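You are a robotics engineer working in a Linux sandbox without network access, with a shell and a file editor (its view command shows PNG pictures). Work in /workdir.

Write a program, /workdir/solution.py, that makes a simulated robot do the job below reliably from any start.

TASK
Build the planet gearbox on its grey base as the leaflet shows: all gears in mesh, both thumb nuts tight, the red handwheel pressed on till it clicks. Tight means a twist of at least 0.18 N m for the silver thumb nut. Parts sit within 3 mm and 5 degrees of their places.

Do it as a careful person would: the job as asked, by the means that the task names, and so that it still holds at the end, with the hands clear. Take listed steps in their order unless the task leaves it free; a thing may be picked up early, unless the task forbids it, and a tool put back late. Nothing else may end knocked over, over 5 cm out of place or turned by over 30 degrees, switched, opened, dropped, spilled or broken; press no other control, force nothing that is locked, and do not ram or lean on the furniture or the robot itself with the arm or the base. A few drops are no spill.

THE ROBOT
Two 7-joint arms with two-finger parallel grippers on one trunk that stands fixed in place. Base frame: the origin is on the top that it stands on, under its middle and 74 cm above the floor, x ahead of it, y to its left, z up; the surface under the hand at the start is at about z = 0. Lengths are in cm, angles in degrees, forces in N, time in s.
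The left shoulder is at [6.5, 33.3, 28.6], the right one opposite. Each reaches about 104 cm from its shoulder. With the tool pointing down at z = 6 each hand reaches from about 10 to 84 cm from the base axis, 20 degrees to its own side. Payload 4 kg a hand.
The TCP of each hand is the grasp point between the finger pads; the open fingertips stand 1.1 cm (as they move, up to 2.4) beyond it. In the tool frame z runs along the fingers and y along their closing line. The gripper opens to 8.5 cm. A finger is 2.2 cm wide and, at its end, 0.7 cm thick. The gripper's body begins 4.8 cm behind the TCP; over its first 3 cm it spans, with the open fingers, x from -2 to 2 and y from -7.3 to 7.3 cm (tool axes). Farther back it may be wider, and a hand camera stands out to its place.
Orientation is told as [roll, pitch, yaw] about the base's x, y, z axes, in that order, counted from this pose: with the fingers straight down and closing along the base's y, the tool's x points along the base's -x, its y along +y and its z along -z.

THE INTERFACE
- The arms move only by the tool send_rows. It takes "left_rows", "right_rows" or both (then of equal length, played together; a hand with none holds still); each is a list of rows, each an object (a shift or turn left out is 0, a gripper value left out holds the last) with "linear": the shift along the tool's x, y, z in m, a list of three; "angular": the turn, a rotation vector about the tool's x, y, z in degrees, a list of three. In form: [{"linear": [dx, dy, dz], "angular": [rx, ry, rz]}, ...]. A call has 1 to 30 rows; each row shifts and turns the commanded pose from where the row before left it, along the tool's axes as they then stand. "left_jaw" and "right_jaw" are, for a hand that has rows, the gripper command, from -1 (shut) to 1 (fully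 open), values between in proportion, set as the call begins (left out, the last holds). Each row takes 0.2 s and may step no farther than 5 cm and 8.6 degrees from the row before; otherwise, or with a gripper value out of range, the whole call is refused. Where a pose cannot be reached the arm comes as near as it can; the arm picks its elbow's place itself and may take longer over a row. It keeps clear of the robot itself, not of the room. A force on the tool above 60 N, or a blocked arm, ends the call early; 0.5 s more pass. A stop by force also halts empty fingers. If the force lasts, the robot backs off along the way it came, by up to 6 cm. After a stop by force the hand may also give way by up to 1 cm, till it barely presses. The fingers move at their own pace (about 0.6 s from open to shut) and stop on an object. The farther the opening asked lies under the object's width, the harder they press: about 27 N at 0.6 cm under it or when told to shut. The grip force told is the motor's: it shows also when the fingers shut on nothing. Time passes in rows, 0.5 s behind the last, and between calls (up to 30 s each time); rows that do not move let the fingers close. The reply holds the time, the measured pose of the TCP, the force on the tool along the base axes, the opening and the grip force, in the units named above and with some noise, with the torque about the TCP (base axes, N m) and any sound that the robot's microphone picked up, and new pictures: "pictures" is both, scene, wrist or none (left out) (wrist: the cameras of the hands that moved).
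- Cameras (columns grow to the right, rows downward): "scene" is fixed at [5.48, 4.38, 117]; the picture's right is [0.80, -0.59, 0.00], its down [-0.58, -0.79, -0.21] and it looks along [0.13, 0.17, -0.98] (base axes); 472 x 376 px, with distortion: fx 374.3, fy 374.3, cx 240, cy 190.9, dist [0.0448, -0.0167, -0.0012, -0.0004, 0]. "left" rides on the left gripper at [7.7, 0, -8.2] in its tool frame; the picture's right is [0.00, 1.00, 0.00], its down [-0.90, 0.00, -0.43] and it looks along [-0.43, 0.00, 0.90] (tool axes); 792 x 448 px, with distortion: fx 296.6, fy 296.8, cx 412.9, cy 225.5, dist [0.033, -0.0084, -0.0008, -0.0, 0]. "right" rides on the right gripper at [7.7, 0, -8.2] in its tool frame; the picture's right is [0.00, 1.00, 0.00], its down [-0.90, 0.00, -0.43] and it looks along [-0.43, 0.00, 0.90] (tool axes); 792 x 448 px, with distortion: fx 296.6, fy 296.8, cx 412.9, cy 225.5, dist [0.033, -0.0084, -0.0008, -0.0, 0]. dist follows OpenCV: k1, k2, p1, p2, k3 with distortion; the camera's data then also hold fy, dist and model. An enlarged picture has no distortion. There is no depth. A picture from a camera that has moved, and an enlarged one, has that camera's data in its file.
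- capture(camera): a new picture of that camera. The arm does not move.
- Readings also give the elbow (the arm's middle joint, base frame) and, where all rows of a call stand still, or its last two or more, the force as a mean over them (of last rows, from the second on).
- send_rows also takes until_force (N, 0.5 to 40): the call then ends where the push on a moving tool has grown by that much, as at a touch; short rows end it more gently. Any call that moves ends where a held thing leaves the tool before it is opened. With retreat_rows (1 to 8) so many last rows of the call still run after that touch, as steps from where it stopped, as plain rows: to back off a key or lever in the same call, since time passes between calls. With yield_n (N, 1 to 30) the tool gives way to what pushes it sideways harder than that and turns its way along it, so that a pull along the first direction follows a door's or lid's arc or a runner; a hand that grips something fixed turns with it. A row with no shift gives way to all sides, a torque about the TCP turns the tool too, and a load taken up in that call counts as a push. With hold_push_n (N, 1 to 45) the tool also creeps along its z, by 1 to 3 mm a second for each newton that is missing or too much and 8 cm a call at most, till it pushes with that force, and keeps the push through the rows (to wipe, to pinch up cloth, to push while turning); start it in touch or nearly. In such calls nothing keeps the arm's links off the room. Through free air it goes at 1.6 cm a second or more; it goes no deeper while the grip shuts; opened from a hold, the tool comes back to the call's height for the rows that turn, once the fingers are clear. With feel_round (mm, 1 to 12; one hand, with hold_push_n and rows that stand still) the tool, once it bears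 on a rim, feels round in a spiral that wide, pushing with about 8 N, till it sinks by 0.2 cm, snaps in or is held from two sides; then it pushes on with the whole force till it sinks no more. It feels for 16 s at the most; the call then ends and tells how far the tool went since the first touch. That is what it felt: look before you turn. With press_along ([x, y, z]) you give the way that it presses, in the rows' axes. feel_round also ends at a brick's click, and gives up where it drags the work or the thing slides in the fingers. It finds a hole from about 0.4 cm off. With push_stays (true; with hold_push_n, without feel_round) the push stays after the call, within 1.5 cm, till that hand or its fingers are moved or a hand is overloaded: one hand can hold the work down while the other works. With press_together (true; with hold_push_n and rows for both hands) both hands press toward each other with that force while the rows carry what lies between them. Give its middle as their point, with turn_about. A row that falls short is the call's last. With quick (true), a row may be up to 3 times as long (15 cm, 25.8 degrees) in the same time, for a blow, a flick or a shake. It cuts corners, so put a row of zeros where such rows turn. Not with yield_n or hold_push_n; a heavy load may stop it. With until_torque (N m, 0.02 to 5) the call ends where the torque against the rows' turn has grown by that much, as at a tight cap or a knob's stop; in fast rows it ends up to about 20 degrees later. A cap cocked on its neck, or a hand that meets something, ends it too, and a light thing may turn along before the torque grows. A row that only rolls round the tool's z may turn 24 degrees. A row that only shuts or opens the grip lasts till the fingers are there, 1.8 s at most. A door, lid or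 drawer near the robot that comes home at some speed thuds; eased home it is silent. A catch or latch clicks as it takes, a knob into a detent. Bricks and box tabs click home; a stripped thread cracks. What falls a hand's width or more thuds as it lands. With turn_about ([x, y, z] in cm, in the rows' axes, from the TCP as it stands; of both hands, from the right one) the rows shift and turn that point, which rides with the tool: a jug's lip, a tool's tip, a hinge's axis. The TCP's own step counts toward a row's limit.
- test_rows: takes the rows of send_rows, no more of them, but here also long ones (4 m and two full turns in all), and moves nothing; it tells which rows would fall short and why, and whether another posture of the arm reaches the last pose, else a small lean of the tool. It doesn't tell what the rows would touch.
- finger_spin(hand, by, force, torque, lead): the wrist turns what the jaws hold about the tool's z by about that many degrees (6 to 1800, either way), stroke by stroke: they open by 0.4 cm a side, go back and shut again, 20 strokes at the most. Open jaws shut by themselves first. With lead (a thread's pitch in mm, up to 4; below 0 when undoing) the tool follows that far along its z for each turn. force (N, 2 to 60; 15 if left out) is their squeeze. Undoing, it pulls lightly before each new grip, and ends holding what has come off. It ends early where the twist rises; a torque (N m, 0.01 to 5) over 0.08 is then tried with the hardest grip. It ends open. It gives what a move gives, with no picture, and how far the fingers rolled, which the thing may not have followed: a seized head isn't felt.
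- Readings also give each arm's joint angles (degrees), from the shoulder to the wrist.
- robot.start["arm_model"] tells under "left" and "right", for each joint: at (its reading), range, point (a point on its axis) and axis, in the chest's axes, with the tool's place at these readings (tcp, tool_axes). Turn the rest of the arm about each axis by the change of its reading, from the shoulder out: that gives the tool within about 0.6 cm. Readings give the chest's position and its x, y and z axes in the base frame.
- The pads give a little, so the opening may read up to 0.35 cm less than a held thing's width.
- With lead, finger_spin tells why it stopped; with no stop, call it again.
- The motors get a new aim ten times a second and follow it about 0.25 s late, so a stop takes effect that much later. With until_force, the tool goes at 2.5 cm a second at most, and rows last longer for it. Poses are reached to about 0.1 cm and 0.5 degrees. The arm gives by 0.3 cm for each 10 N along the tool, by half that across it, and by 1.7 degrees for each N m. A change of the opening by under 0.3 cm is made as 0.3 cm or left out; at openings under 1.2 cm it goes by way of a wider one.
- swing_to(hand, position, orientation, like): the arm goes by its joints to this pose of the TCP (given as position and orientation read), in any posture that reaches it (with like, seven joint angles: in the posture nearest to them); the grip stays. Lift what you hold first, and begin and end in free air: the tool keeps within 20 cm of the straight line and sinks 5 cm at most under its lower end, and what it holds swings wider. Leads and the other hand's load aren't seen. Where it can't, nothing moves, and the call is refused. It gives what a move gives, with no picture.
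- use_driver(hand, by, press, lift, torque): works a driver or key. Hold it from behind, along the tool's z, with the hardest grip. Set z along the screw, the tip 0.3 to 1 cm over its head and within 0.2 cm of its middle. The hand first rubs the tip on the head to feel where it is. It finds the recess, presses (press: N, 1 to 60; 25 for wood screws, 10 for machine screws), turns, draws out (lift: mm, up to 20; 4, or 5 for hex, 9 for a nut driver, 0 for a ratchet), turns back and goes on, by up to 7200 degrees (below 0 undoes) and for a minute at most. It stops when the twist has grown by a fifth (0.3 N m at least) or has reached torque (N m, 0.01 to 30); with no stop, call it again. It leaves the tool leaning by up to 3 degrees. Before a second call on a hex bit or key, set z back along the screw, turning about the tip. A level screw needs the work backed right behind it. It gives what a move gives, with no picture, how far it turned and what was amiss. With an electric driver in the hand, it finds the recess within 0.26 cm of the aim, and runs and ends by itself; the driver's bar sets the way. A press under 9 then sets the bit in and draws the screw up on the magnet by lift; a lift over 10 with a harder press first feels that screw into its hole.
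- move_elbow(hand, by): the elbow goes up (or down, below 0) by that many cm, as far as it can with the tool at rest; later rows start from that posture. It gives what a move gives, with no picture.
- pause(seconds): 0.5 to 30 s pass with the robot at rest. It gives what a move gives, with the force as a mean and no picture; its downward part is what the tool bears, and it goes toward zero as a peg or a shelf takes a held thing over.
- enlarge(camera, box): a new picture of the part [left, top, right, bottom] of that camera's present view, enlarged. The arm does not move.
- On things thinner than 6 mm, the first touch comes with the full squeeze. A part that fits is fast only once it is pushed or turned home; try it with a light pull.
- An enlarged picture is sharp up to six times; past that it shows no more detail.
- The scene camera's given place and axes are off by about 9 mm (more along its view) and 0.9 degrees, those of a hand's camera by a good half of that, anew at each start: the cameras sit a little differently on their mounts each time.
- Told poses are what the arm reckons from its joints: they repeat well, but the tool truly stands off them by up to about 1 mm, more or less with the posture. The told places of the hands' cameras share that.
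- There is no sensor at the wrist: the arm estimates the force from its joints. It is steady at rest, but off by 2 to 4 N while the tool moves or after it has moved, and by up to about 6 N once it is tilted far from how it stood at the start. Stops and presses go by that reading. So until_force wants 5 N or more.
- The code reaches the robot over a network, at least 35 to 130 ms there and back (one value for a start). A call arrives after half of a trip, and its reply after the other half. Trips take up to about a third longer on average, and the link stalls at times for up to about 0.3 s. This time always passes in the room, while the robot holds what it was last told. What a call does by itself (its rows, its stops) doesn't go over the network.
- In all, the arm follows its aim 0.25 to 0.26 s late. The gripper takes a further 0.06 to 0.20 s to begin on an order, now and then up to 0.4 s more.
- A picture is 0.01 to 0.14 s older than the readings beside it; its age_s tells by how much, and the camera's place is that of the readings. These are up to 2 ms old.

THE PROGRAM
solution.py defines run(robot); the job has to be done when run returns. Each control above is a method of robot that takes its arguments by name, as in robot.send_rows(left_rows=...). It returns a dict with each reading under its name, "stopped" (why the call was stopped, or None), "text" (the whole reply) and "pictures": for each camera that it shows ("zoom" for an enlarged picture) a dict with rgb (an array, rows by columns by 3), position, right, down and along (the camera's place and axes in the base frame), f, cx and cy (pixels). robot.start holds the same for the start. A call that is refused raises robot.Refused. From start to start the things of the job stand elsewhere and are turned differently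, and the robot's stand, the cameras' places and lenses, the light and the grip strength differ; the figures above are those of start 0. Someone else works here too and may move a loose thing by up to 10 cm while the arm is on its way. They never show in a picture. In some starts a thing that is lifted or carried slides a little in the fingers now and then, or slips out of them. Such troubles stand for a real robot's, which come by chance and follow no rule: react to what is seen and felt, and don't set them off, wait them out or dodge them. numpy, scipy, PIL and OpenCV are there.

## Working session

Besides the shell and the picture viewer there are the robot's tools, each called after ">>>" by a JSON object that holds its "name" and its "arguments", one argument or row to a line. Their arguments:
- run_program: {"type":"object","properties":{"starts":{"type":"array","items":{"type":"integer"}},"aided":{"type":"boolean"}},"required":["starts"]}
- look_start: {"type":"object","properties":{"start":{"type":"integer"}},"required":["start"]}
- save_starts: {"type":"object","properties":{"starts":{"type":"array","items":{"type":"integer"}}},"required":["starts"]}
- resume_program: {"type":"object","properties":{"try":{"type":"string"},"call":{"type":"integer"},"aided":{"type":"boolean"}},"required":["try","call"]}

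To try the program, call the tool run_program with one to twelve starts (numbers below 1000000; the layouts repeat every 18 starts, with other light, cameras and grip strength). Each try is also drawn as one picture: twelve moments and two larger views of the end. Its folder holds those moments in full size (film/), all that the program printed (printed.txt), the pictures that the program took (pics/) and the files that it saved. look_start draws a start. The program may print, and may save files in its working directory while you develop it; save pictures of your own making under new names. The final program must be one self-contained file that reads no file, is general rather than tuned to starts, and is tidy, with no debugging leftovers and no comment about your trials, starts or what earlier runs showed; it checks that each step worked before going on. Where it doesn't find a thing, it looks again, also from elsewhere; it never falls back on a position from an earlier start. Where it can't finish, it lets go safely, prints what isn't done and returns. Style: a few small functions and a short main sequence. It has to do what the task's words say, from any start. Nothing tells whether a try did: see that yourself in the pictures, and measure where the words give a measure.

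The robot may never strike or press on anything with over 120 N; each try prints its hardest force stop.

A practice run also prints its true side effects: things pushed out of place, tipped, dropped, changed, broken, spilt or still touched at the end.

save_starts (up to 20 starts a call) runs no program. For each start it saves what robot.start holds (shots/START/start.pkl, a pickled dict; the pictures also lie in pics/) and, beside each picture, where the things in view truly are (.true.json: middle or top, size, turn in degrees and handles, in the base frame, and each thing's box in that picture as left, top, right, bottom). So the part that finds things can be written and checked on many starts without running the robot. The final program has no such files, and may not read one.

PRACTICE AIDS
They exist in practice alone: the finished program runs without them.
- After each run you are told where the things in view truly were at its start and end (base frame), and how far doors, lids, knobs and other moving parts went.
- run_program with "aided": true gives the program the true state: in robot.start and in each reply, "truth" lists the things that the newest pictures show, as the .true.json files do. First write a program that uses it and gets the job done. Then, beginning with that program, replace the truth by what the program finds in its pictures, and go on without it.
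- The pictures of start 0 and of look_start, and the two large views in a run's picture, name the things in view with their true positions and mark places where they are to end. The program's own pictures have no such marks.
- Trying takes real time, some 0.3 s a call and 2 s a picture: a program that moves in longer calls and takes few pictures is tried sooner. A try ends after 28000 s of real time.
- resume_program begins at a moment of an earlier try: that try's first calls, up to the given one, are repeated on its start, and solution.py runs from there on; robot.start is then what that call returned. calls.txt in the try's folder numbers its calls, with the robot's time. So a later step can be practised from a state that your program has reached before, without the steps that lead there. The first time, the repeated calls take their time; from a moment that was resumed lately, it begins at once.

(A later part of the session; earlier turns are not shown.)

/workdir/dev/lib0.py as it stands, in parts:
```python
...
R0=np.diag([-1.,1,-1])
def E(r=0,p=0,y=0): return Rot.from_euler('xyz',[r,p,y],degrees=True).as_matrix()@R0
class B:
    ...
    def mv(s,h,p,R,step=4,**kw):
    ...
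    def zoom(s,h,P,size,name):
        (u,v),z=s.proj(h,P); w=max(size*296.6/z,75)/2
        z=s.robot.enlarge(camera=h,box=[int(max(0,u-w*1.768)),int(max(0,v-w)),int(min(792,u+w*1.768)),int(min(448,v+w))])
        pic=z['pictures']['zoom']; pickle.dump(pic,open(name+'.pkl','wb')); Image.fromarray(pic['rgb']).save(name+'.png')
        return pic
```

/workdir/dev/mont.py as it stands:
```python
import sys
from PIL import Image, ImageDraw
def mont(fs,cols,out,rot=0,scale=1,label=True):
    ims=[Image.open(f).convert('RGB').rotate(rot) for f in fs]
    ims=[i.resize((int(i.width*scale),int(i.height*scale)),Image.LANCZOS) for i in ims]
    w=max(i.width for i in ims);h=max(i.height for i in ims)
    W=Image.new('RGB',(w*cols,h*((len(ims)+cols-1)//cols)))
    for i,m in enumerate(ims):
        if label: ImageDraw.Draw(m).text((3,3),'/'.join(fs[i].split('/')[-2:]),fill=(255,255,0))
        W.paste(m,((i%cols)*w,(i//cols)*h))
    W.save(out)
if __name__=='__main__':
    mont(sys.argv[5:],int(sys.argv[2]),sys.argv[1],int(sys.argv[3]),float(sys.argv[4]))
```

View /tmp/a.png

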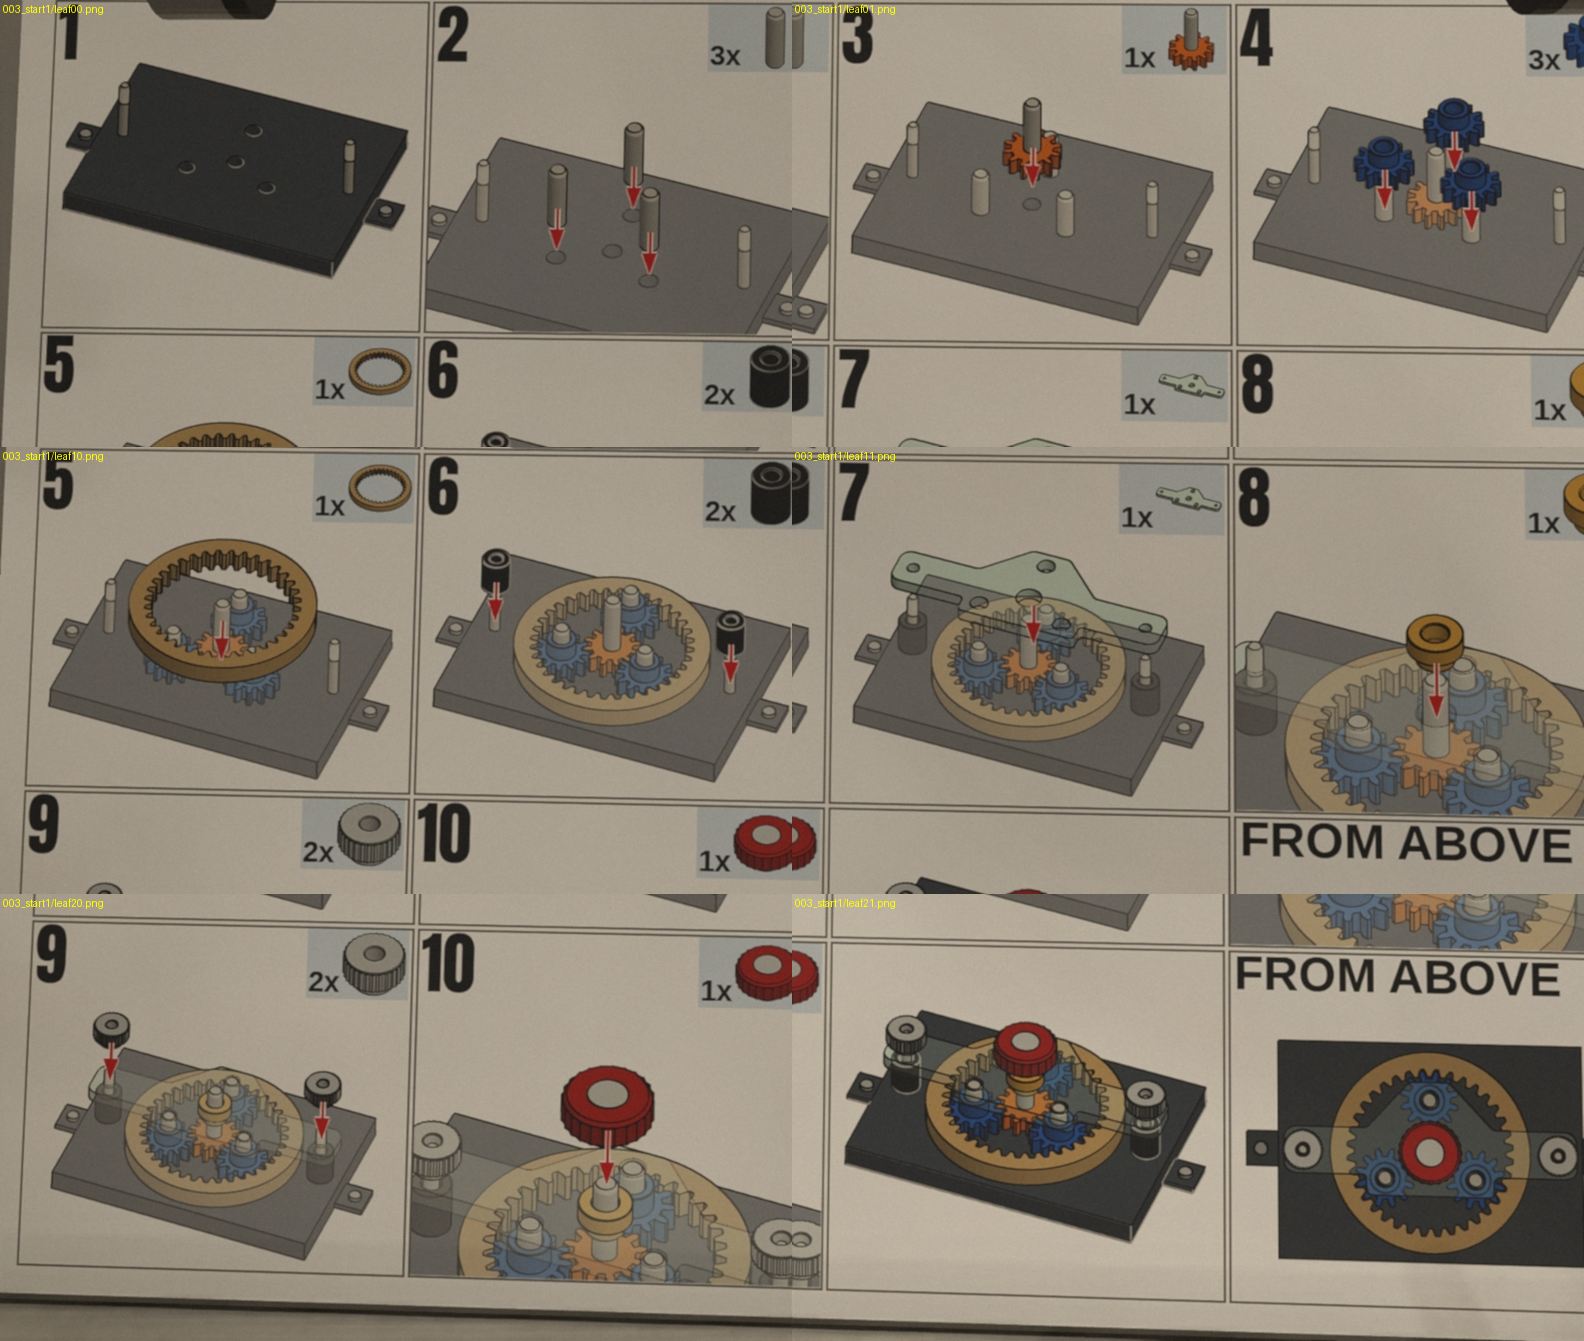

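View /tmp/b.png

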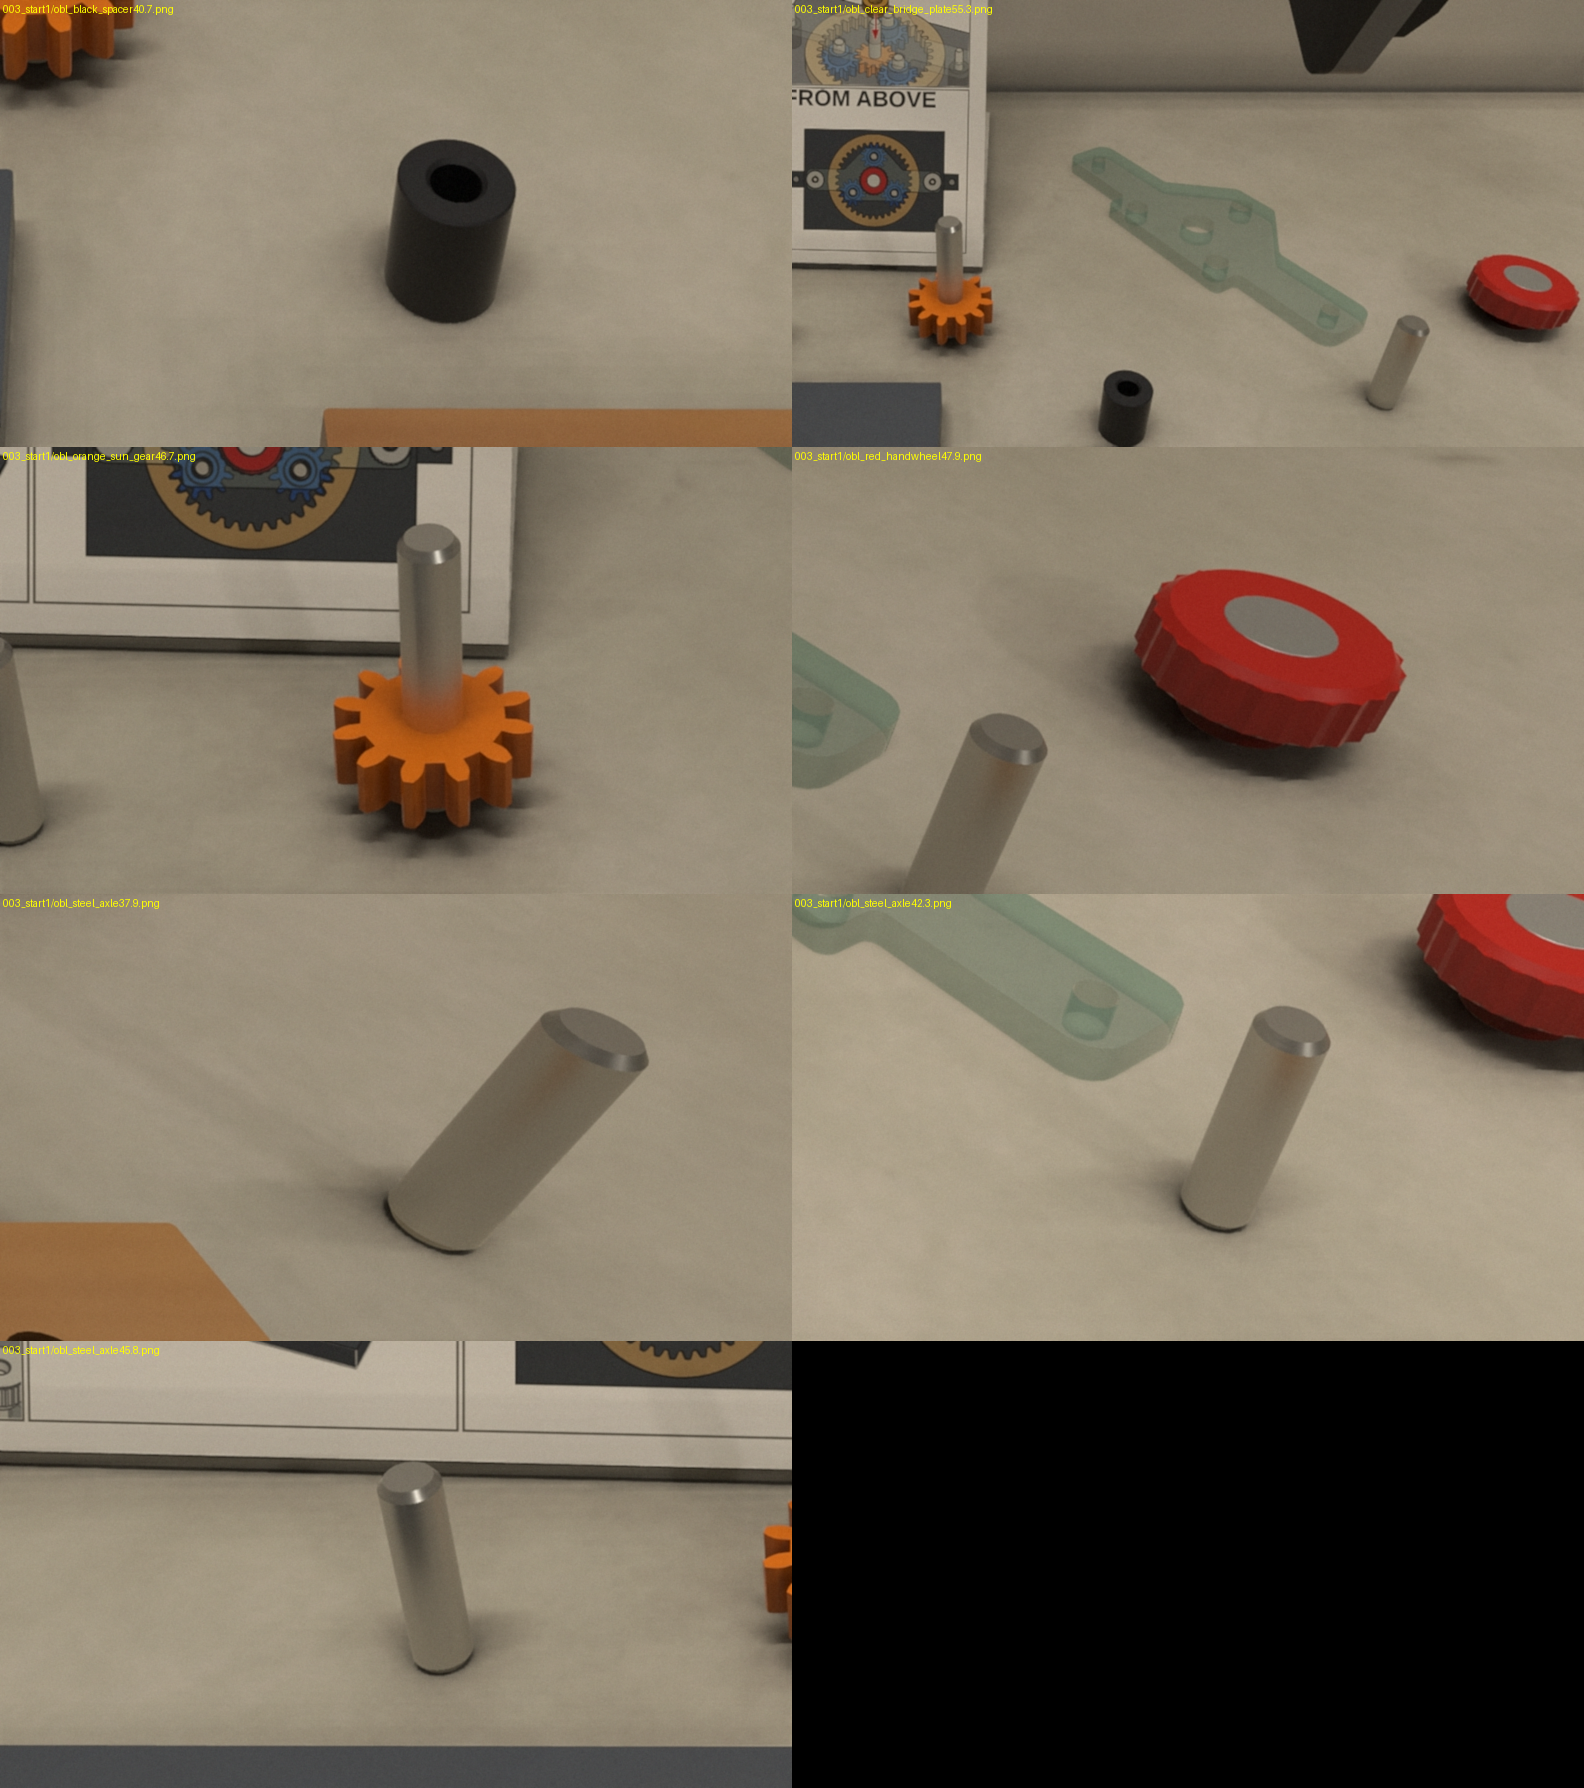

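```bash
cd /workdir; cat dev/lib0.py > solution.py; cat >> solution.py <<'E'
def run(robot):
    b=B(robot)
    def show(tag):
        r=b.r; print(tag,r['t'],r['right_position'],r['right_orientation'],r['right_wrist_force'],r['right_finger_gap'],r['right_grip_force'])
    b.mv('left',[40,48,35.],E())
    b.mv('right',[34.3,12,15.],E())
    for i in range(5):
        b.r=robot.pause(seconds=0.5); show('pause')
    for i in range(5):
        b.r=robot.send_rows(right_rows=[{'linear':[0.0003,0,0]},{},{}]); show('x-0.03')
    for i in range(5):
        b.r=robot.send_rows(right_rows=[{'linear':[0,0.0003,0]},{},{}]); show('y+0.03')
    for i in range(3):
        b.r=robot.send_rows(right_rows=[{},{},{}]); show('zero')
    for i in range(3):
        b.r=robot.send_rows(right_rows=[{'angular':[0,0,20]}]*2+[{},{}]); show('rot40')
        b.r=robot.pause(seconds=1); show('pause')
    for i in range(3):
        b.r=robot.send_rows(right_rows=[{'angular':[0,0,-20]}]*2+[{},{}]); show('rot-40')
    for j in (0.5,0,-0.5,-0.7,-0.8,-1,1):
        b.r=robot.send_rows(right_rows=[{}],right_jaw=j,pictures='wrist'); show('jaw %s'%j)
    print(b.r['text']); print([k for k in b.r])
    print(robot.test_rows(right_rows=[{'linear':[0.3,0.12,0.12]}]))
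    print(robot.test_rows(right_rows=[{'linear':[0.0,0.6,0.12]}]))
    print(robot.test_rows(right_rows=[{'linear':[0.29,-0.37,0.12]}]))
    print(robot.test_rows(right_rows=[{'angular':[0,0,170]}]))
    print(robot.test_rows(right_rows=[{'angular':[0,0,-170]}]))
E
python3 - <<'E'
import pickle,json
from PIL import Image
W=Image.new('RGB',(792*2,448*3))
for i,s in enumerate([5,12,7,8,14,9]):
    W.paste(Image.fromarray(pickle.load(open(f'/workdir/shots/{s}/start.pkl','rb'))['pictures']['right']['rgb']),((i%2)*792,(i//2)*448))
W.save('/tmp/a.png')
E
```

```text
(no output)
```

>>> {"name": "run_program", "arguments": {
  "starts": [1],
  "aided": true
}}

```text
start 1: the program ran to its end; ended at 48 s after 41 calls; force stops 0; side effects: none; picture: runs/004_start1/film.png
truly, at the start (base frame, cm): steel axle middle [37.9, -28.8, 2.3], turned 49.0 degrees; blue planet gear middle [24.1, 52.1, 1.2], turned -130.0 degrees; steel axle middle [42.3, -17.3, 2.3], turned -113.0 degrees; blue planet gear middle [21.0, 26.8, 1.2], turned -150.0 degrees; steel axle middle [45.8, 10.2, 2.3], turned -43.0 degrees; blue planet gear middle [32.6, 51.2, 1.2], turned 13.0 degrees; orange sun gear middle [46.7, 1.7, 3.3], turned -12.0 degrees; plywood ring gear middle [37.7, 36.9, 0.7], turned 161.0 degrees; clear bridge plate middle [55.3, -13.0, 0.5], turned -148.0 degrees; black spacer middle [22.3, -20.7, 1.3], turned 170.0 degrees; black spacer middle [40.7, -5.6, 1.3], turned -117.0 degrees; brass collar bush middle [19.5, 3.9, 0.9], turned -29.0 degrees; silver thumb nut middle [16.7, -13.7, 0.9], turned -127.0 degrees; silver thumb nut middle [14.5, -7.3, 0.9], turned 103.0 degrees; red handwheel middle [47.9, -26.2, 1.2], turned -21.0 degrees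; gearbox leaflet middle [61.6, 20.8, 13.3], turned -92.0 degrees
truly, at the end (base frame, cm): steel axle middle [37.9, -28.8, 2.3], turned 49.0 degrees; blue planet gear middle [24.1, 52.1, 1.2], turned -130.0 degrees; steel axle middle [42.3, -17.3, 2.3], turned -113.0 degrees; blue planet gear middle [21.0, 26.8, 1.2], turned -150.0 degrees; steel axle middle [45.8, 10.2, 2.3], turned -43.0 degrees; blue planet gear middle [32.6, 51.2, 1.2], turned 13.0 degrees; orange sun gear middle [46.7, 1.7, 3.3], turned -12.0 degrees; plywood ring gear middle [37.7, 36.9, 0.7], turned 161.0 degrees; clear bridge plate middle [55.3, -13.0, 0.5], turned -148.0 degrees; black spacer middle [22.3, -20.7, 1.3], turned 170.0 degrees; black spacer middle [40.7, -5.6, 1.3], turned -117.0 degrees; brass collar bush middle [19.5, 3.9, 0.9], turned -29.0 degrees; silver thumb nut middle [16.7, -13.7, 0.9], turned -127.0 degrees; silver thumb nut middle [14.5, -7.3, 0.9], turned 103.0 degrees; red handwheel middle [47.9, -26.2, 1.2], turned -21.0 degrees; gearbox leaflet middle [61.6, 20.8, 13.3], turned -92.0 degrees
row 1 (row 1: joint 6, 7 at its end (1 is at the shoulder); short by 0.0 cm and 65.0 degrees; another posture of the arm reaches the last pose)', 'right hand would fall short': 'row 1 (row 1: joint 6, 7 at its end (1 is at the shoulder); short by 0.0 cm and 65.0 degrees; another posture of the arm reaches the last pose)', 'truth': [{'name': 'steel axle', 'centre': [37.9, -28.8, 2.3], 'size': [1.2, 1.2, 4.6], 'yaw': 49.0, 'tilt': 0, 'foot_top_z': [0.0, 4.6]}, {'name': 'blue planet gear', 'centre': [24.1, 52.1, 1.2], 'size': [4.1, 4.1, 2.4], 'yaw': -130.0, 'tilt': 0, 'foot_top_z': [0.0, 2.4]}, {'name': 'steel axle', 'centre': [42.3, -17.3, 2.3], 'size': [1.2, 1.2, 4.6], 'yaw':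 -113.0, 'tilt': 0, 'foot_top_z': [0.0, 4.6]}, {'name': 'blue planet gear', 'centre': [21.0, 26.8, 1.2], 'size': [4.1, 4.1, 2.4], 'yaw': -150.0, 'tilt': 0, 'foot_top_z': [0.0, 2.4]}, {'name': 'steel axle', 'centre': [45.8, 10.2, 2.3], 'size': [1.2, 1.2, 4.6], 'yaw': -43.0, 'tilt': 0, 'foot_top_z': [0.0, 4.6]}, {'name': 'blue planet gear', 'centre': [32.6, 51.2, 1.2], 'size': [4.1, 4.1, 2.4], 'yaw': 13.0, 'tilt': 0, 'foot_top_z': [0.0, 2.4]}, {'name': 'orange sun gear', 'centre': [46.7, 1.7, 3.3], 'size': [4.1, 4.1, 6.5], 'yaw': -12.0, 'tilt': 0, 'foot_top_z': [0.0, 6.5]}, {'name': 'plywood ring gear', 'centre': [37.7, 36.9, 0.7], 'size': [13.8, 13.6, 1.4], 'yaw': 161.0, 'tilt': 0, 'foot_top_z': [0.0, 1.4]}, {'name': 'clear bridge plate', 'centre': [55.3, -13.0, 0.5], 'size': [20.2, 7.8, 0.9], 'yaw': -148.0, 'tilt': 0, 'foot_top_z': [0.0, 0.9]}, {'name': 'black spacer', 'centre': [22.3, -20.7, 1.3], 'size': [2.0, 2.0, 2.5], 'yaw': 170.0, 'tilt': 0, 'foot_top_z': [0.0, 2.5]}, {'name': 'black spacer', 'centre': [40.7, -5.6, 1.3], 'size': [2.0, 2.0, 2.5], 'yaw': -117.0, 'tilt': 0, 'foot_top_z': [0.0, 2.5]}, {'name': 'brass collar bush', 'centre': [19.5, 3.9, 0.9], 'size': [2.6, 2.6, 1.7], 'yaw': -29.0, 'tilt': 0, 'foot_top_z': [0.0, 1.7]}, {'name': 'silver thumb nut', 'centre': [16.7, -13.7, 0.9], 'size': [2.7, 2.7, 1.7], 'yaw': -127.0, 'tilt': 0, 'foot_top_z': [0.0, 1.7]}, {'name': 'silver thumb nut', 'centre': [14.5, -7.3, 0.9], 'size': [2.7, 2.7, 1.7], 'yaw': 103.0, 'tilt': 0, 'foot_top_z': [0.0, 1.7]}, {'name': 'red handwheel', 'centre': [47.9, -26.2, 1.2], 'size': [4.2, 4.2, 2.4], 'yaw': -21.0, 'tilt': 0, 'foot_top_z': [0.0, 2.4]}, {'name': 'gearbox leaflet', 'centre': [61.6, 20.8, 13.3], 'size': [42.0, 19.3, 26.5], 'yaw': -92.0, 'tilt': 0, 'foot_top_z': [0.0, 26.5]}],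 'pictures': {}}
```

View /tmp/a.png

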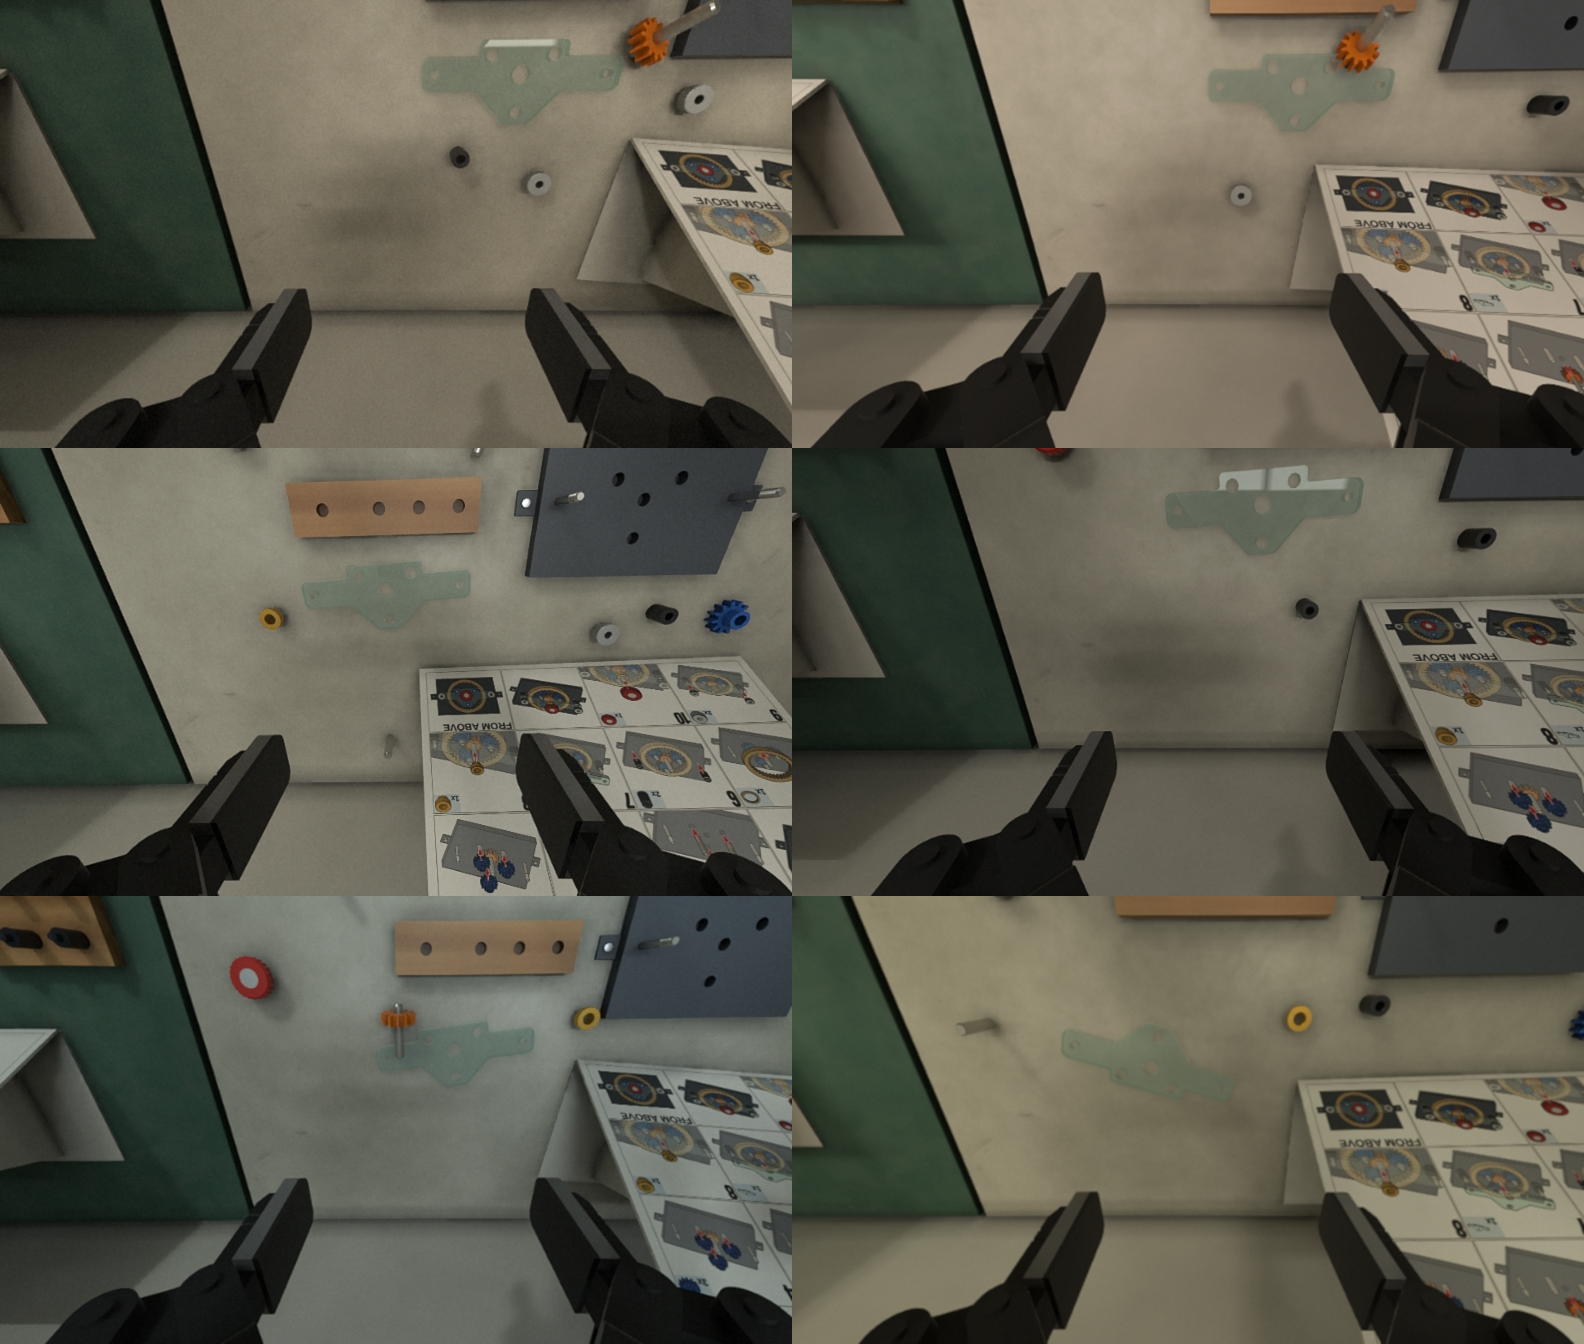

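```bash
cd /workdir; sed "s/'truth': \[.*\], 'pictures'//" runs/004_start1/printed.txt | cut -c1-700; python3 dev/mont.py /tmp/a.png 2 0 1 runs/004_start1/pics/0[1-9]*right.png runs/004_start1/pics/00[1-9]*right.png 2>&1 | tail -1; ls runs/004_start1/pics
```

```text
left 3.5 [39.97, 48.1, 35.09] [0.0, 0.0, 0.0] [-0.2, -1.6, -0.3] 8.53 None [-78.2, 26.7, -83.0, 87.9, 26.5, 88.8, 175.5]
right 6.7 [34.27, 12.0, 15.0] [0.0, -0.1, -0.1] [1.0, 0.7, 0.5] 8.53 None [31.0, 48.8, -51.9, 80.8, 39.3, 69.3, 92.8]
pause 7.7 [34.26, 11.99, 14.99] [0.0, 0.0, -0.1] [1.0, 0.7, 0.6] 8.53 0.1
pause 8.8 [34.26, 11.99, 14.99] [0.0, 0.0, -0.1] [1.1, 0.7, 0.6] 8.53 0.0
pause 9.8 [34.26, 11.99, 14.99] [0.0, 0.0, -0.1] [1.1, 0.7, 0.5] 8.53 0.1
pause 10.9 [34.26, 11.99, 14.99] [0.0, 0.0, -0.1] [0.9, 0.6, 0.6] 8.53 0.1
pause 11.9 [34.26, 11.99, 14.99] [0.0, 0.0, -0.1] [1.0, 0.6, 0.6] 8.53 0.1
x-0.03 13.1 [34.26, 11.99, 14.99] [0.0, 0.0, -0.1] [1.0, 0.8, 0.6] 8.53 0.1
x-0.03 14.2 [34.26, 11.99, 14.99] [0.0, 0.0, -0.1] [1.1, 0.6, 0.6] 8.53 0.0
x-0.03 15.3 [34.26, 11.99, 14.99] [0.0, 0.0, -0.1] [1.0, 0.8, 0.6] 8.53 0.1
x-0.03 16.5 [34.12, 12.0, 15.0] [0.0, -0.1, -0.1] [1.1, 0.0, 1.0] 8.53 0.2
x-0.03 17.6 [34.12, 12.0, 14.99] [0.0, 0.0, -0.1] [1.2, 0.0, 0.9] 8.53 0.1
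y+0.03 18.8 [34.12, 12.0, 14.99] [0.0, 0.0, -0.1] [1.1, -0.1, 1.0] 8.53 0.1
y+0.03 19.9 [34.12, 12.0, 14.99] [0.0, 0.0, -0.1] [1.1, -0.1, 0.9] 8.53 0.1
y+0.03 21.1 [34.15, 12.07, 14.98] [0.0, 0.0, -0.1] [1.7, 0.2, 0.4] 8.53 0.0
y+0.03 22.2 [34.15, 12.07, 14.99] [0.0, 0.0, -0.1] [1.6, 0.2, 0.4] 8.53 0.0
y+0.03 23.4 [34.15, 12.07, 14.99] [0.0, 0.0, -0.1] [1.7, 0.2, 0.4] 8.53 0.1
zero 24.6 [34.15, 12.07, 14.99] [0.0, 0.0, -0.1] [1.7, 0.2, 0.4] 8.53 0.0
zero 25.7 [34.15, 12.07, 14.99] [0.0, 0.0, -0.1] [1.6, 0.2, 0.6] 8.53 0.1
zero 26.9 [34.15, 12.07, 14.99] [0.0, 0.0, -0.1] [1.6, 0.2, 0.4] 8.53 0.2
rot40 28.3 [34.17, 12.12, 15.07] [0.0, -0.1, -40.0] [0.2, 0.7, 0.5] 8.53 0.1
pause 29.8 [34.16, 12.11, 15.03] [0.0, -0.1, -39.9] [0.1, 0.8, 0.4] 8.53 0.1
rot40 31.2 [34.11, 12.2, 15.06] [0.1, 0.2, -79.9] [0.9, 1.6, 0.4] 8.53 0.2
pause 32.8 [34.12, 12.2, 15.06] [0.1, 0.2, -79.8] [0.9, 1.5, 0.6] 8.53 0.0
rot40 34.2 [34.11, 12.13, 15.02] [-0.1, 0.1, -119.9] [0.9, 0.6, -0.1] 8.53 0.1
pause 35.7 [34.12, 12.12, 15.04] [-0.1, 0.1, -119.8] [1.0, 0.7, 0.0] 8.53 0.1
rot-40 37.1 [34.16, 12.15, 15.02] [0.0, -0.2, -80.1] [-1.2, 0.2, 1.6] 8.53 0.1
rot-40 38.5 [34.11, 12.15, 15.01] [-0.2, 0.0, -40.0] [0.1, -0.2, 0.9] 8.53 0.0
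rot-40 40.0 [34.18, 12.13, 15.04] [0.0, -0.2, 0.0] [-1.6, -0.2, 0.7] 8.53 0.0
jaw 0.5 41.2 [34.17, 12.13, 15.03] [0.0, -0.2, 0.0] [-1.5, -0.1, 0.7] 6.4 0.1
jaw 0 42.1 [34.18, 12.13, 15.03] [0.0, -0.2, 0.0] [-1.5, -0.2, 0.8] 4.24 0.2
jaw -0.5 43.1 [34.17, 12.13, 15.02] [0.0, -0.2, 0.0] [-1.6, -0.1, 0.7] 2.11 0.1
jaw -0.7 44.1 [34.17, 12.13, 15.02] [0.0, -0.2, 0.0] [-1.5, -0.2, 0.7] 1.32 0.1
jaw -0.8 45.0 [34.17, 12.13, 15.02] [0.0, -0.2, 0.0] [-1.4, -0.2, 0.7] 0.84 0.0
jaw -1 46.0 [34.17, 12.13, 15.01] [0.0, -0.2, 0.0] [-1.5, -0.4, 0.6] 0.0 25.5
jaw 1 47.3 [34.17, 12.13, 15.01] [0.0, -0.2, 0.0] [-1.4, -0.2, 0.8] 8.53 0.1
t: 47.3
left_position: [39.98, 48.08, 35.09]
left_orientation: [0.0, 0.0, 0.0]
left_wrist_force: [-0.3, -1.1, -0.1]
left_mean force: [-0.32, -1.25, -0.15]
left_wrist_torque: [0.25, -0.21, -0.18]
left_finger_gap: 8.53
left_grip_force: 0.2
left_joint angles: [-78.2, 26.7, -82.9, 87.9, 26.5, 88.7, 175.5]
left_elbow: [8.7, 51.19, 66.51]
right_position: [34.17, 12.13, 15.01]
right_orientation: [0.0, -0.2, 0.0]
right_wrist_force: [-1.4, -0.2, 0.8]
right_mean force: [-1.46, -0.21, 0.71]
right_wrist_torque: [-0.08, -0.13, 0.15]
right_finger_gap: 8.53
right_grip_force: 0.1
right_joint angles: [30.9, 49.2, -52.8, 80.7, 40.2, 69.8, 92.2]
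right_elbow: [33.49, -17.49, 56.38]
right joints allow a turn about the tool's z of: [340.0, -100.0]
chest position: [0.01, 0.01, 28.59]
chest axes: [[1.0, 0.0, 0.0], [0.0, 1.0, 0.0], [0.0, 0.0, 1.0]]
['stopped', 'text', 't', 'left_position', 'left_orientation', 'left_wrist_force', 'left_mean force', 'left_wrist_torque', 'left_finger_gap', 'left_grip_force', 'left_joint angles', 'left_elbow', 'right_position', 'right_orientation', 'right_wrist_force', 'right_mean force', 'right_wrist_torque', 'right_finger_gap', 'right_grip_force', 'right_joint angles', 'right_elbow', "right joints allow a turn about the tool's z of", 'chest position', 'chest axes', 'truth', 'pictures']
{'stopped': None, 'text': "right hand would fall short: row 1 (row 1: the arm would meet the robot's body; short by 7.7 cm and 0.0 degrees; no clear posture reaches the last pose from here)", 'right hand would fall short': "row 1 (row 1: the arm would meet the robot's body; short by 7.7 cm and 0.0 degrees; no clear posture reaches the last pose from here)", : {}}
{'stopped': None, 'text': 'right hand would fall short: row 1 (row 1: joint 4 at its end (1 is at the shoulder); short by 39.0 cm and 0.0 degrees; no clear posture reaches the last pose from here)', 'right hand would fall short': 'row 1 (row 1: joint 4 at its end (1 is at the shoulder); short by 39.0 cm and 0.0 degrees; no clear posture reaches the last pose from here)', : {}}
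{'stopped': None, 'text': 'right hand would fall short: row 1 (row 1: joint 4 at its end (1 is at the shoulder); short by 15.7 cm and 0.0 degrees; no clear posture reaches the last pose from here)', 'right hand would fall short': 'row 1 (row 1: joint 4 at its end (1 is at the shoulder); short by 15.7 cm and 0.0 degrees; no clear posture reaches the last pose from here)', : {}}
{'stopped': None, 'text': 'every row is in reach', 'every row is in reach': '', : {}}
{'stopped': None, 'text': 'right hand would fall short: row 1 (row 1: joint 6, 7 at its end (1 is at the shoulder); short by 0.0 cm and 65.0 degrees; another posture of the arm reaches the last pose)', 'right hand would fall short': 'row 1 (row 1: joint 6, 7 at its end (1 is at the shoulder); short by 0.0 cm and 65.0 degrees; another posture of the arm reaches the last pose)', : {}}
FileNotFoundError: [Errno 2] No such file or directory: 'runs/004_start1/pics/00[1-9]*right.png'
000_left.json
000_left.png
000_right.json
000_right.png
000_scene.json
000_scene.png
036_right.json
036_right.png
038_right.json
038_right.png
039_right.json
039_right.png
040_right.json
040_right.png
041_right.json
041_right.png
042_right.json
042_right.png
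043_right.json
043_right.png
```

```bash
cd /workdir; python3 dev/mont.py /tmp/a.png 2 0 1 runs/004_start1/pics/0{36,38,39,40,42,43}_right.png
```

```text
(no output)
```

View /tmp/a.png

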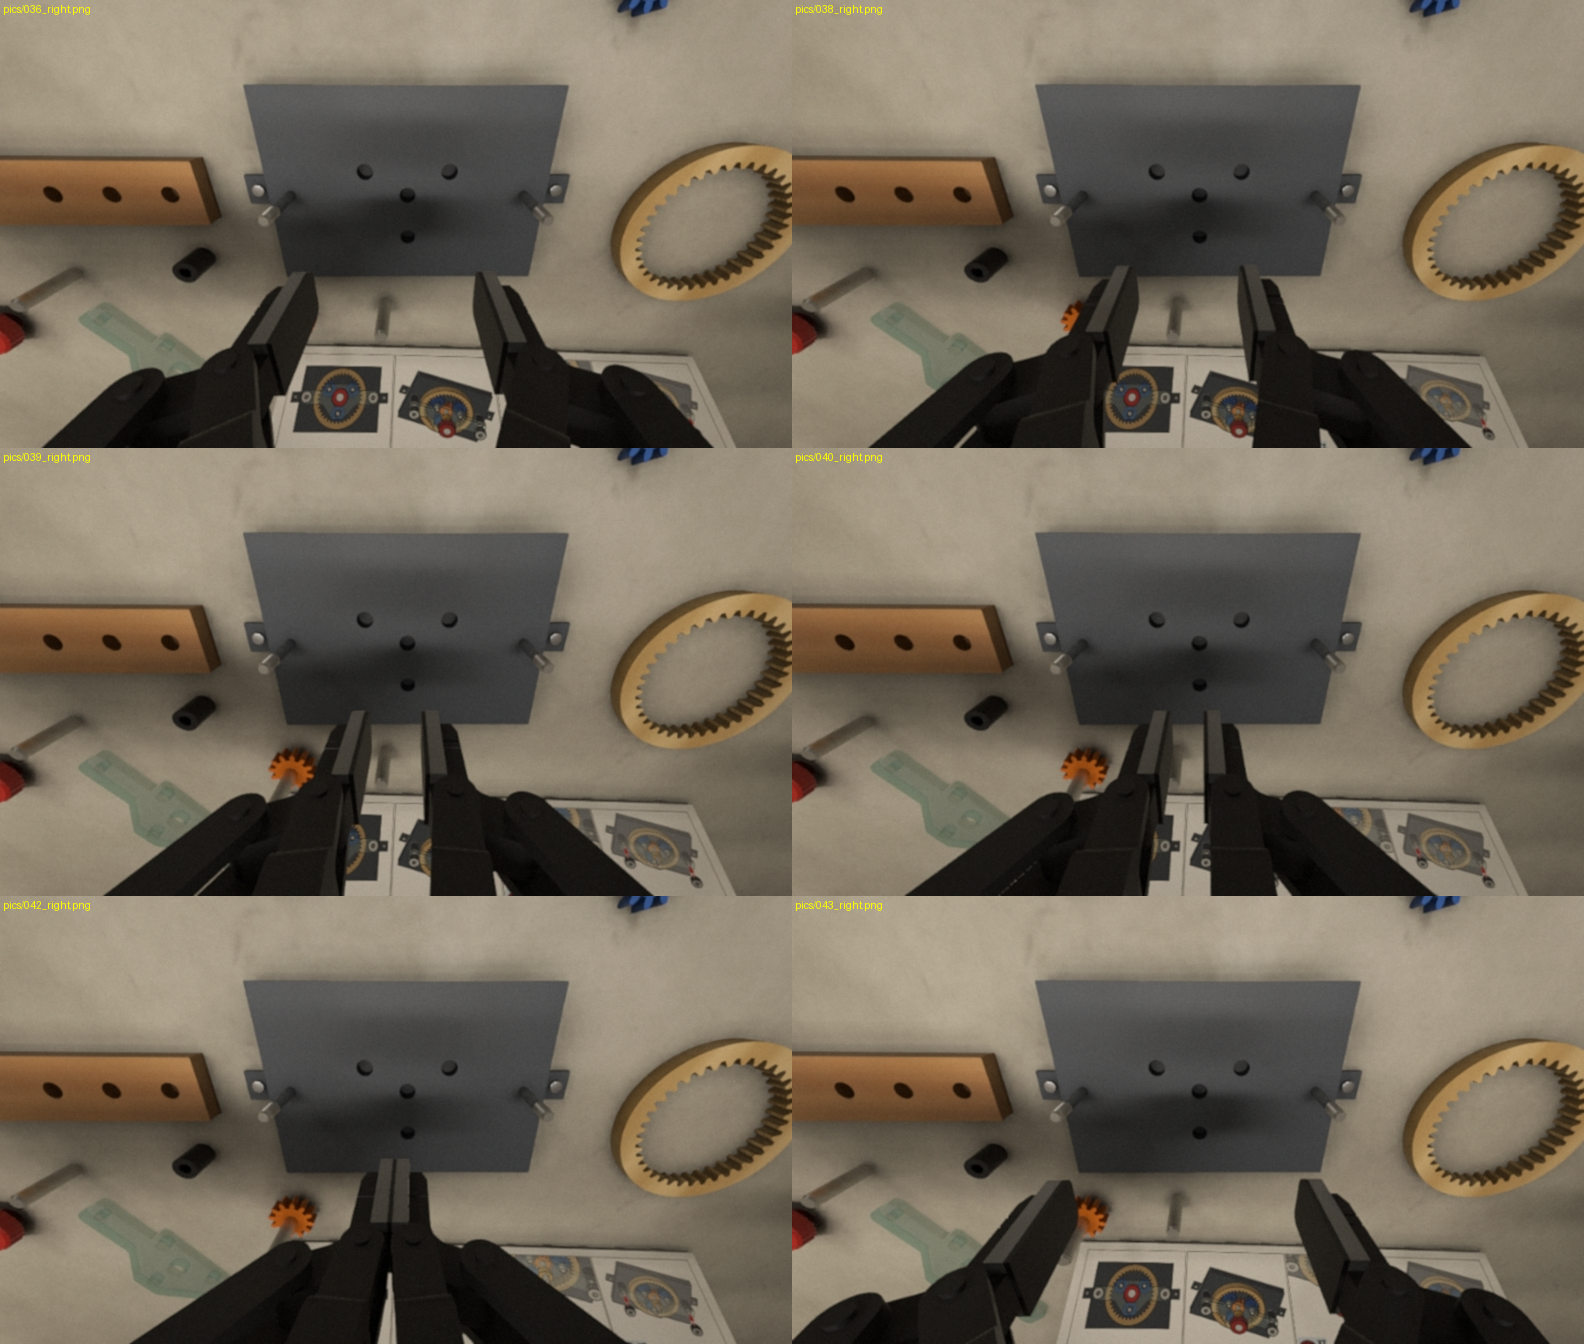

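```bash
cd /workdir; cat >> dev/lib0.py <<'E'
from scipy.optimize import least_squares
class Kin:
    def __init__(s,start,h):
        m=start['arm_model'][h]; c=np.array(start['chest position'])
        s.at=np.array(m['at']); s.pt=np.array(m['point'])+c; s.ax=np.array(m['axis']); s.ax/=np.linalg.norm(s.ax,axis=1)[:,None]
        s.tcp=np.array(m['tcp'])+c; s.R=Rot.from_matrix(np.array(m['tool_axes']).T).as_matrix(); s.lim=np.array(m['range']); s.sg=1 if h=='right' else -1
    def fk(s,q):
        R=np.eye(3);t=np.zeros(3);pts=[]
        Rs=Rot.from_rotvec(s.ax*np.radians(np.array(q)-s.at)[:,None]).as_matrix()
        for i in range(7):
            pts.append(R@s.pt[i]+t)
            t=t+R@(s.pt[i]-Rs[i]@s.pt[i]); R=R@Rs[i]
        return R@s.tcp+t,R@s.R,np.array(pts)
    def ik(s,p,R):
        w=np.array(p)-31*R[:,2]-s.pt[0]; az=np.degrees(np.arctan2(w[1],w[0]))
        yaw=np.degrees(np.arctan2(R[1,0],R[0,0]))
        q0=np.array([s.sg*az,20,90,0,70,s.sg*((yaw-az+180)%360-180)])
        full=lambda x:np.insert(x,2,0)
        def f(x):
            a,b,_=s.fk(full(x)); return np.r_[a-p,20*Rot.from_matrix(b@R.T).as_rotvec()]
        r=least_squares(f,q0)
        q=(full(r.x)+180)%360-180
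        return q,r.cost
def swing(b,h,p,R):
    q,c=Kin(b.robot.start,h).ik(np.array(p,float),R)
    o=Rot.from_matrix(R@R0.T).as_euler('xyz',degrees=True)
    t0=b.r['t']
    try: b.r=b.robot.swing_to(hand=h,position=[float(x) for x in p],orientation=[float(x) for x in o],like=[float(x) for x in q])
    except b.robot.Refused as e: print('REFUSED',e,q.round(),c); return False
    r=b.r; print('sw',h,np.round(p,2),o.round(1),q.round(),'%.3f'%c,'->',round(r['t']-t0,1),r[h+'_position'],r[h+'_orientation'],r[h+'_joint angles'])
    b.r=b.robot.pause(seconds=0.5)
    return True
E
cat dev/lib0.py > solution.py; cat >> solution.py <<'E'
def run(robot):
    b=B(robot)
    swing(b,'left',[25,58,30.],E(0,0,180))
    c=np.array([34.3,11.4,1.4]); i=0
    for yaw,tilt,z in [(0,0,12),(-60,0,12),(-120,0,12),(180,0,12),(120,0,12),(120,0,20),(180,0,20),(-90,0,20),(-90,20,14),(-90,-25,12),(180,-25,12),(180,0,8.5),(-90,0,8.5)]:
        R=E(0,tilt,yaw)
        p=c-R[:,2]*(z-1.4)
        if swing(b,'right',p,R):
            b.zoom('right',c,16,f'base{i:02d}'); b.zoom('right',c,9,f'baseb{i:02d}')
        i+=1
    print('.\n'*1500)
E
```

```text
(no output)
```

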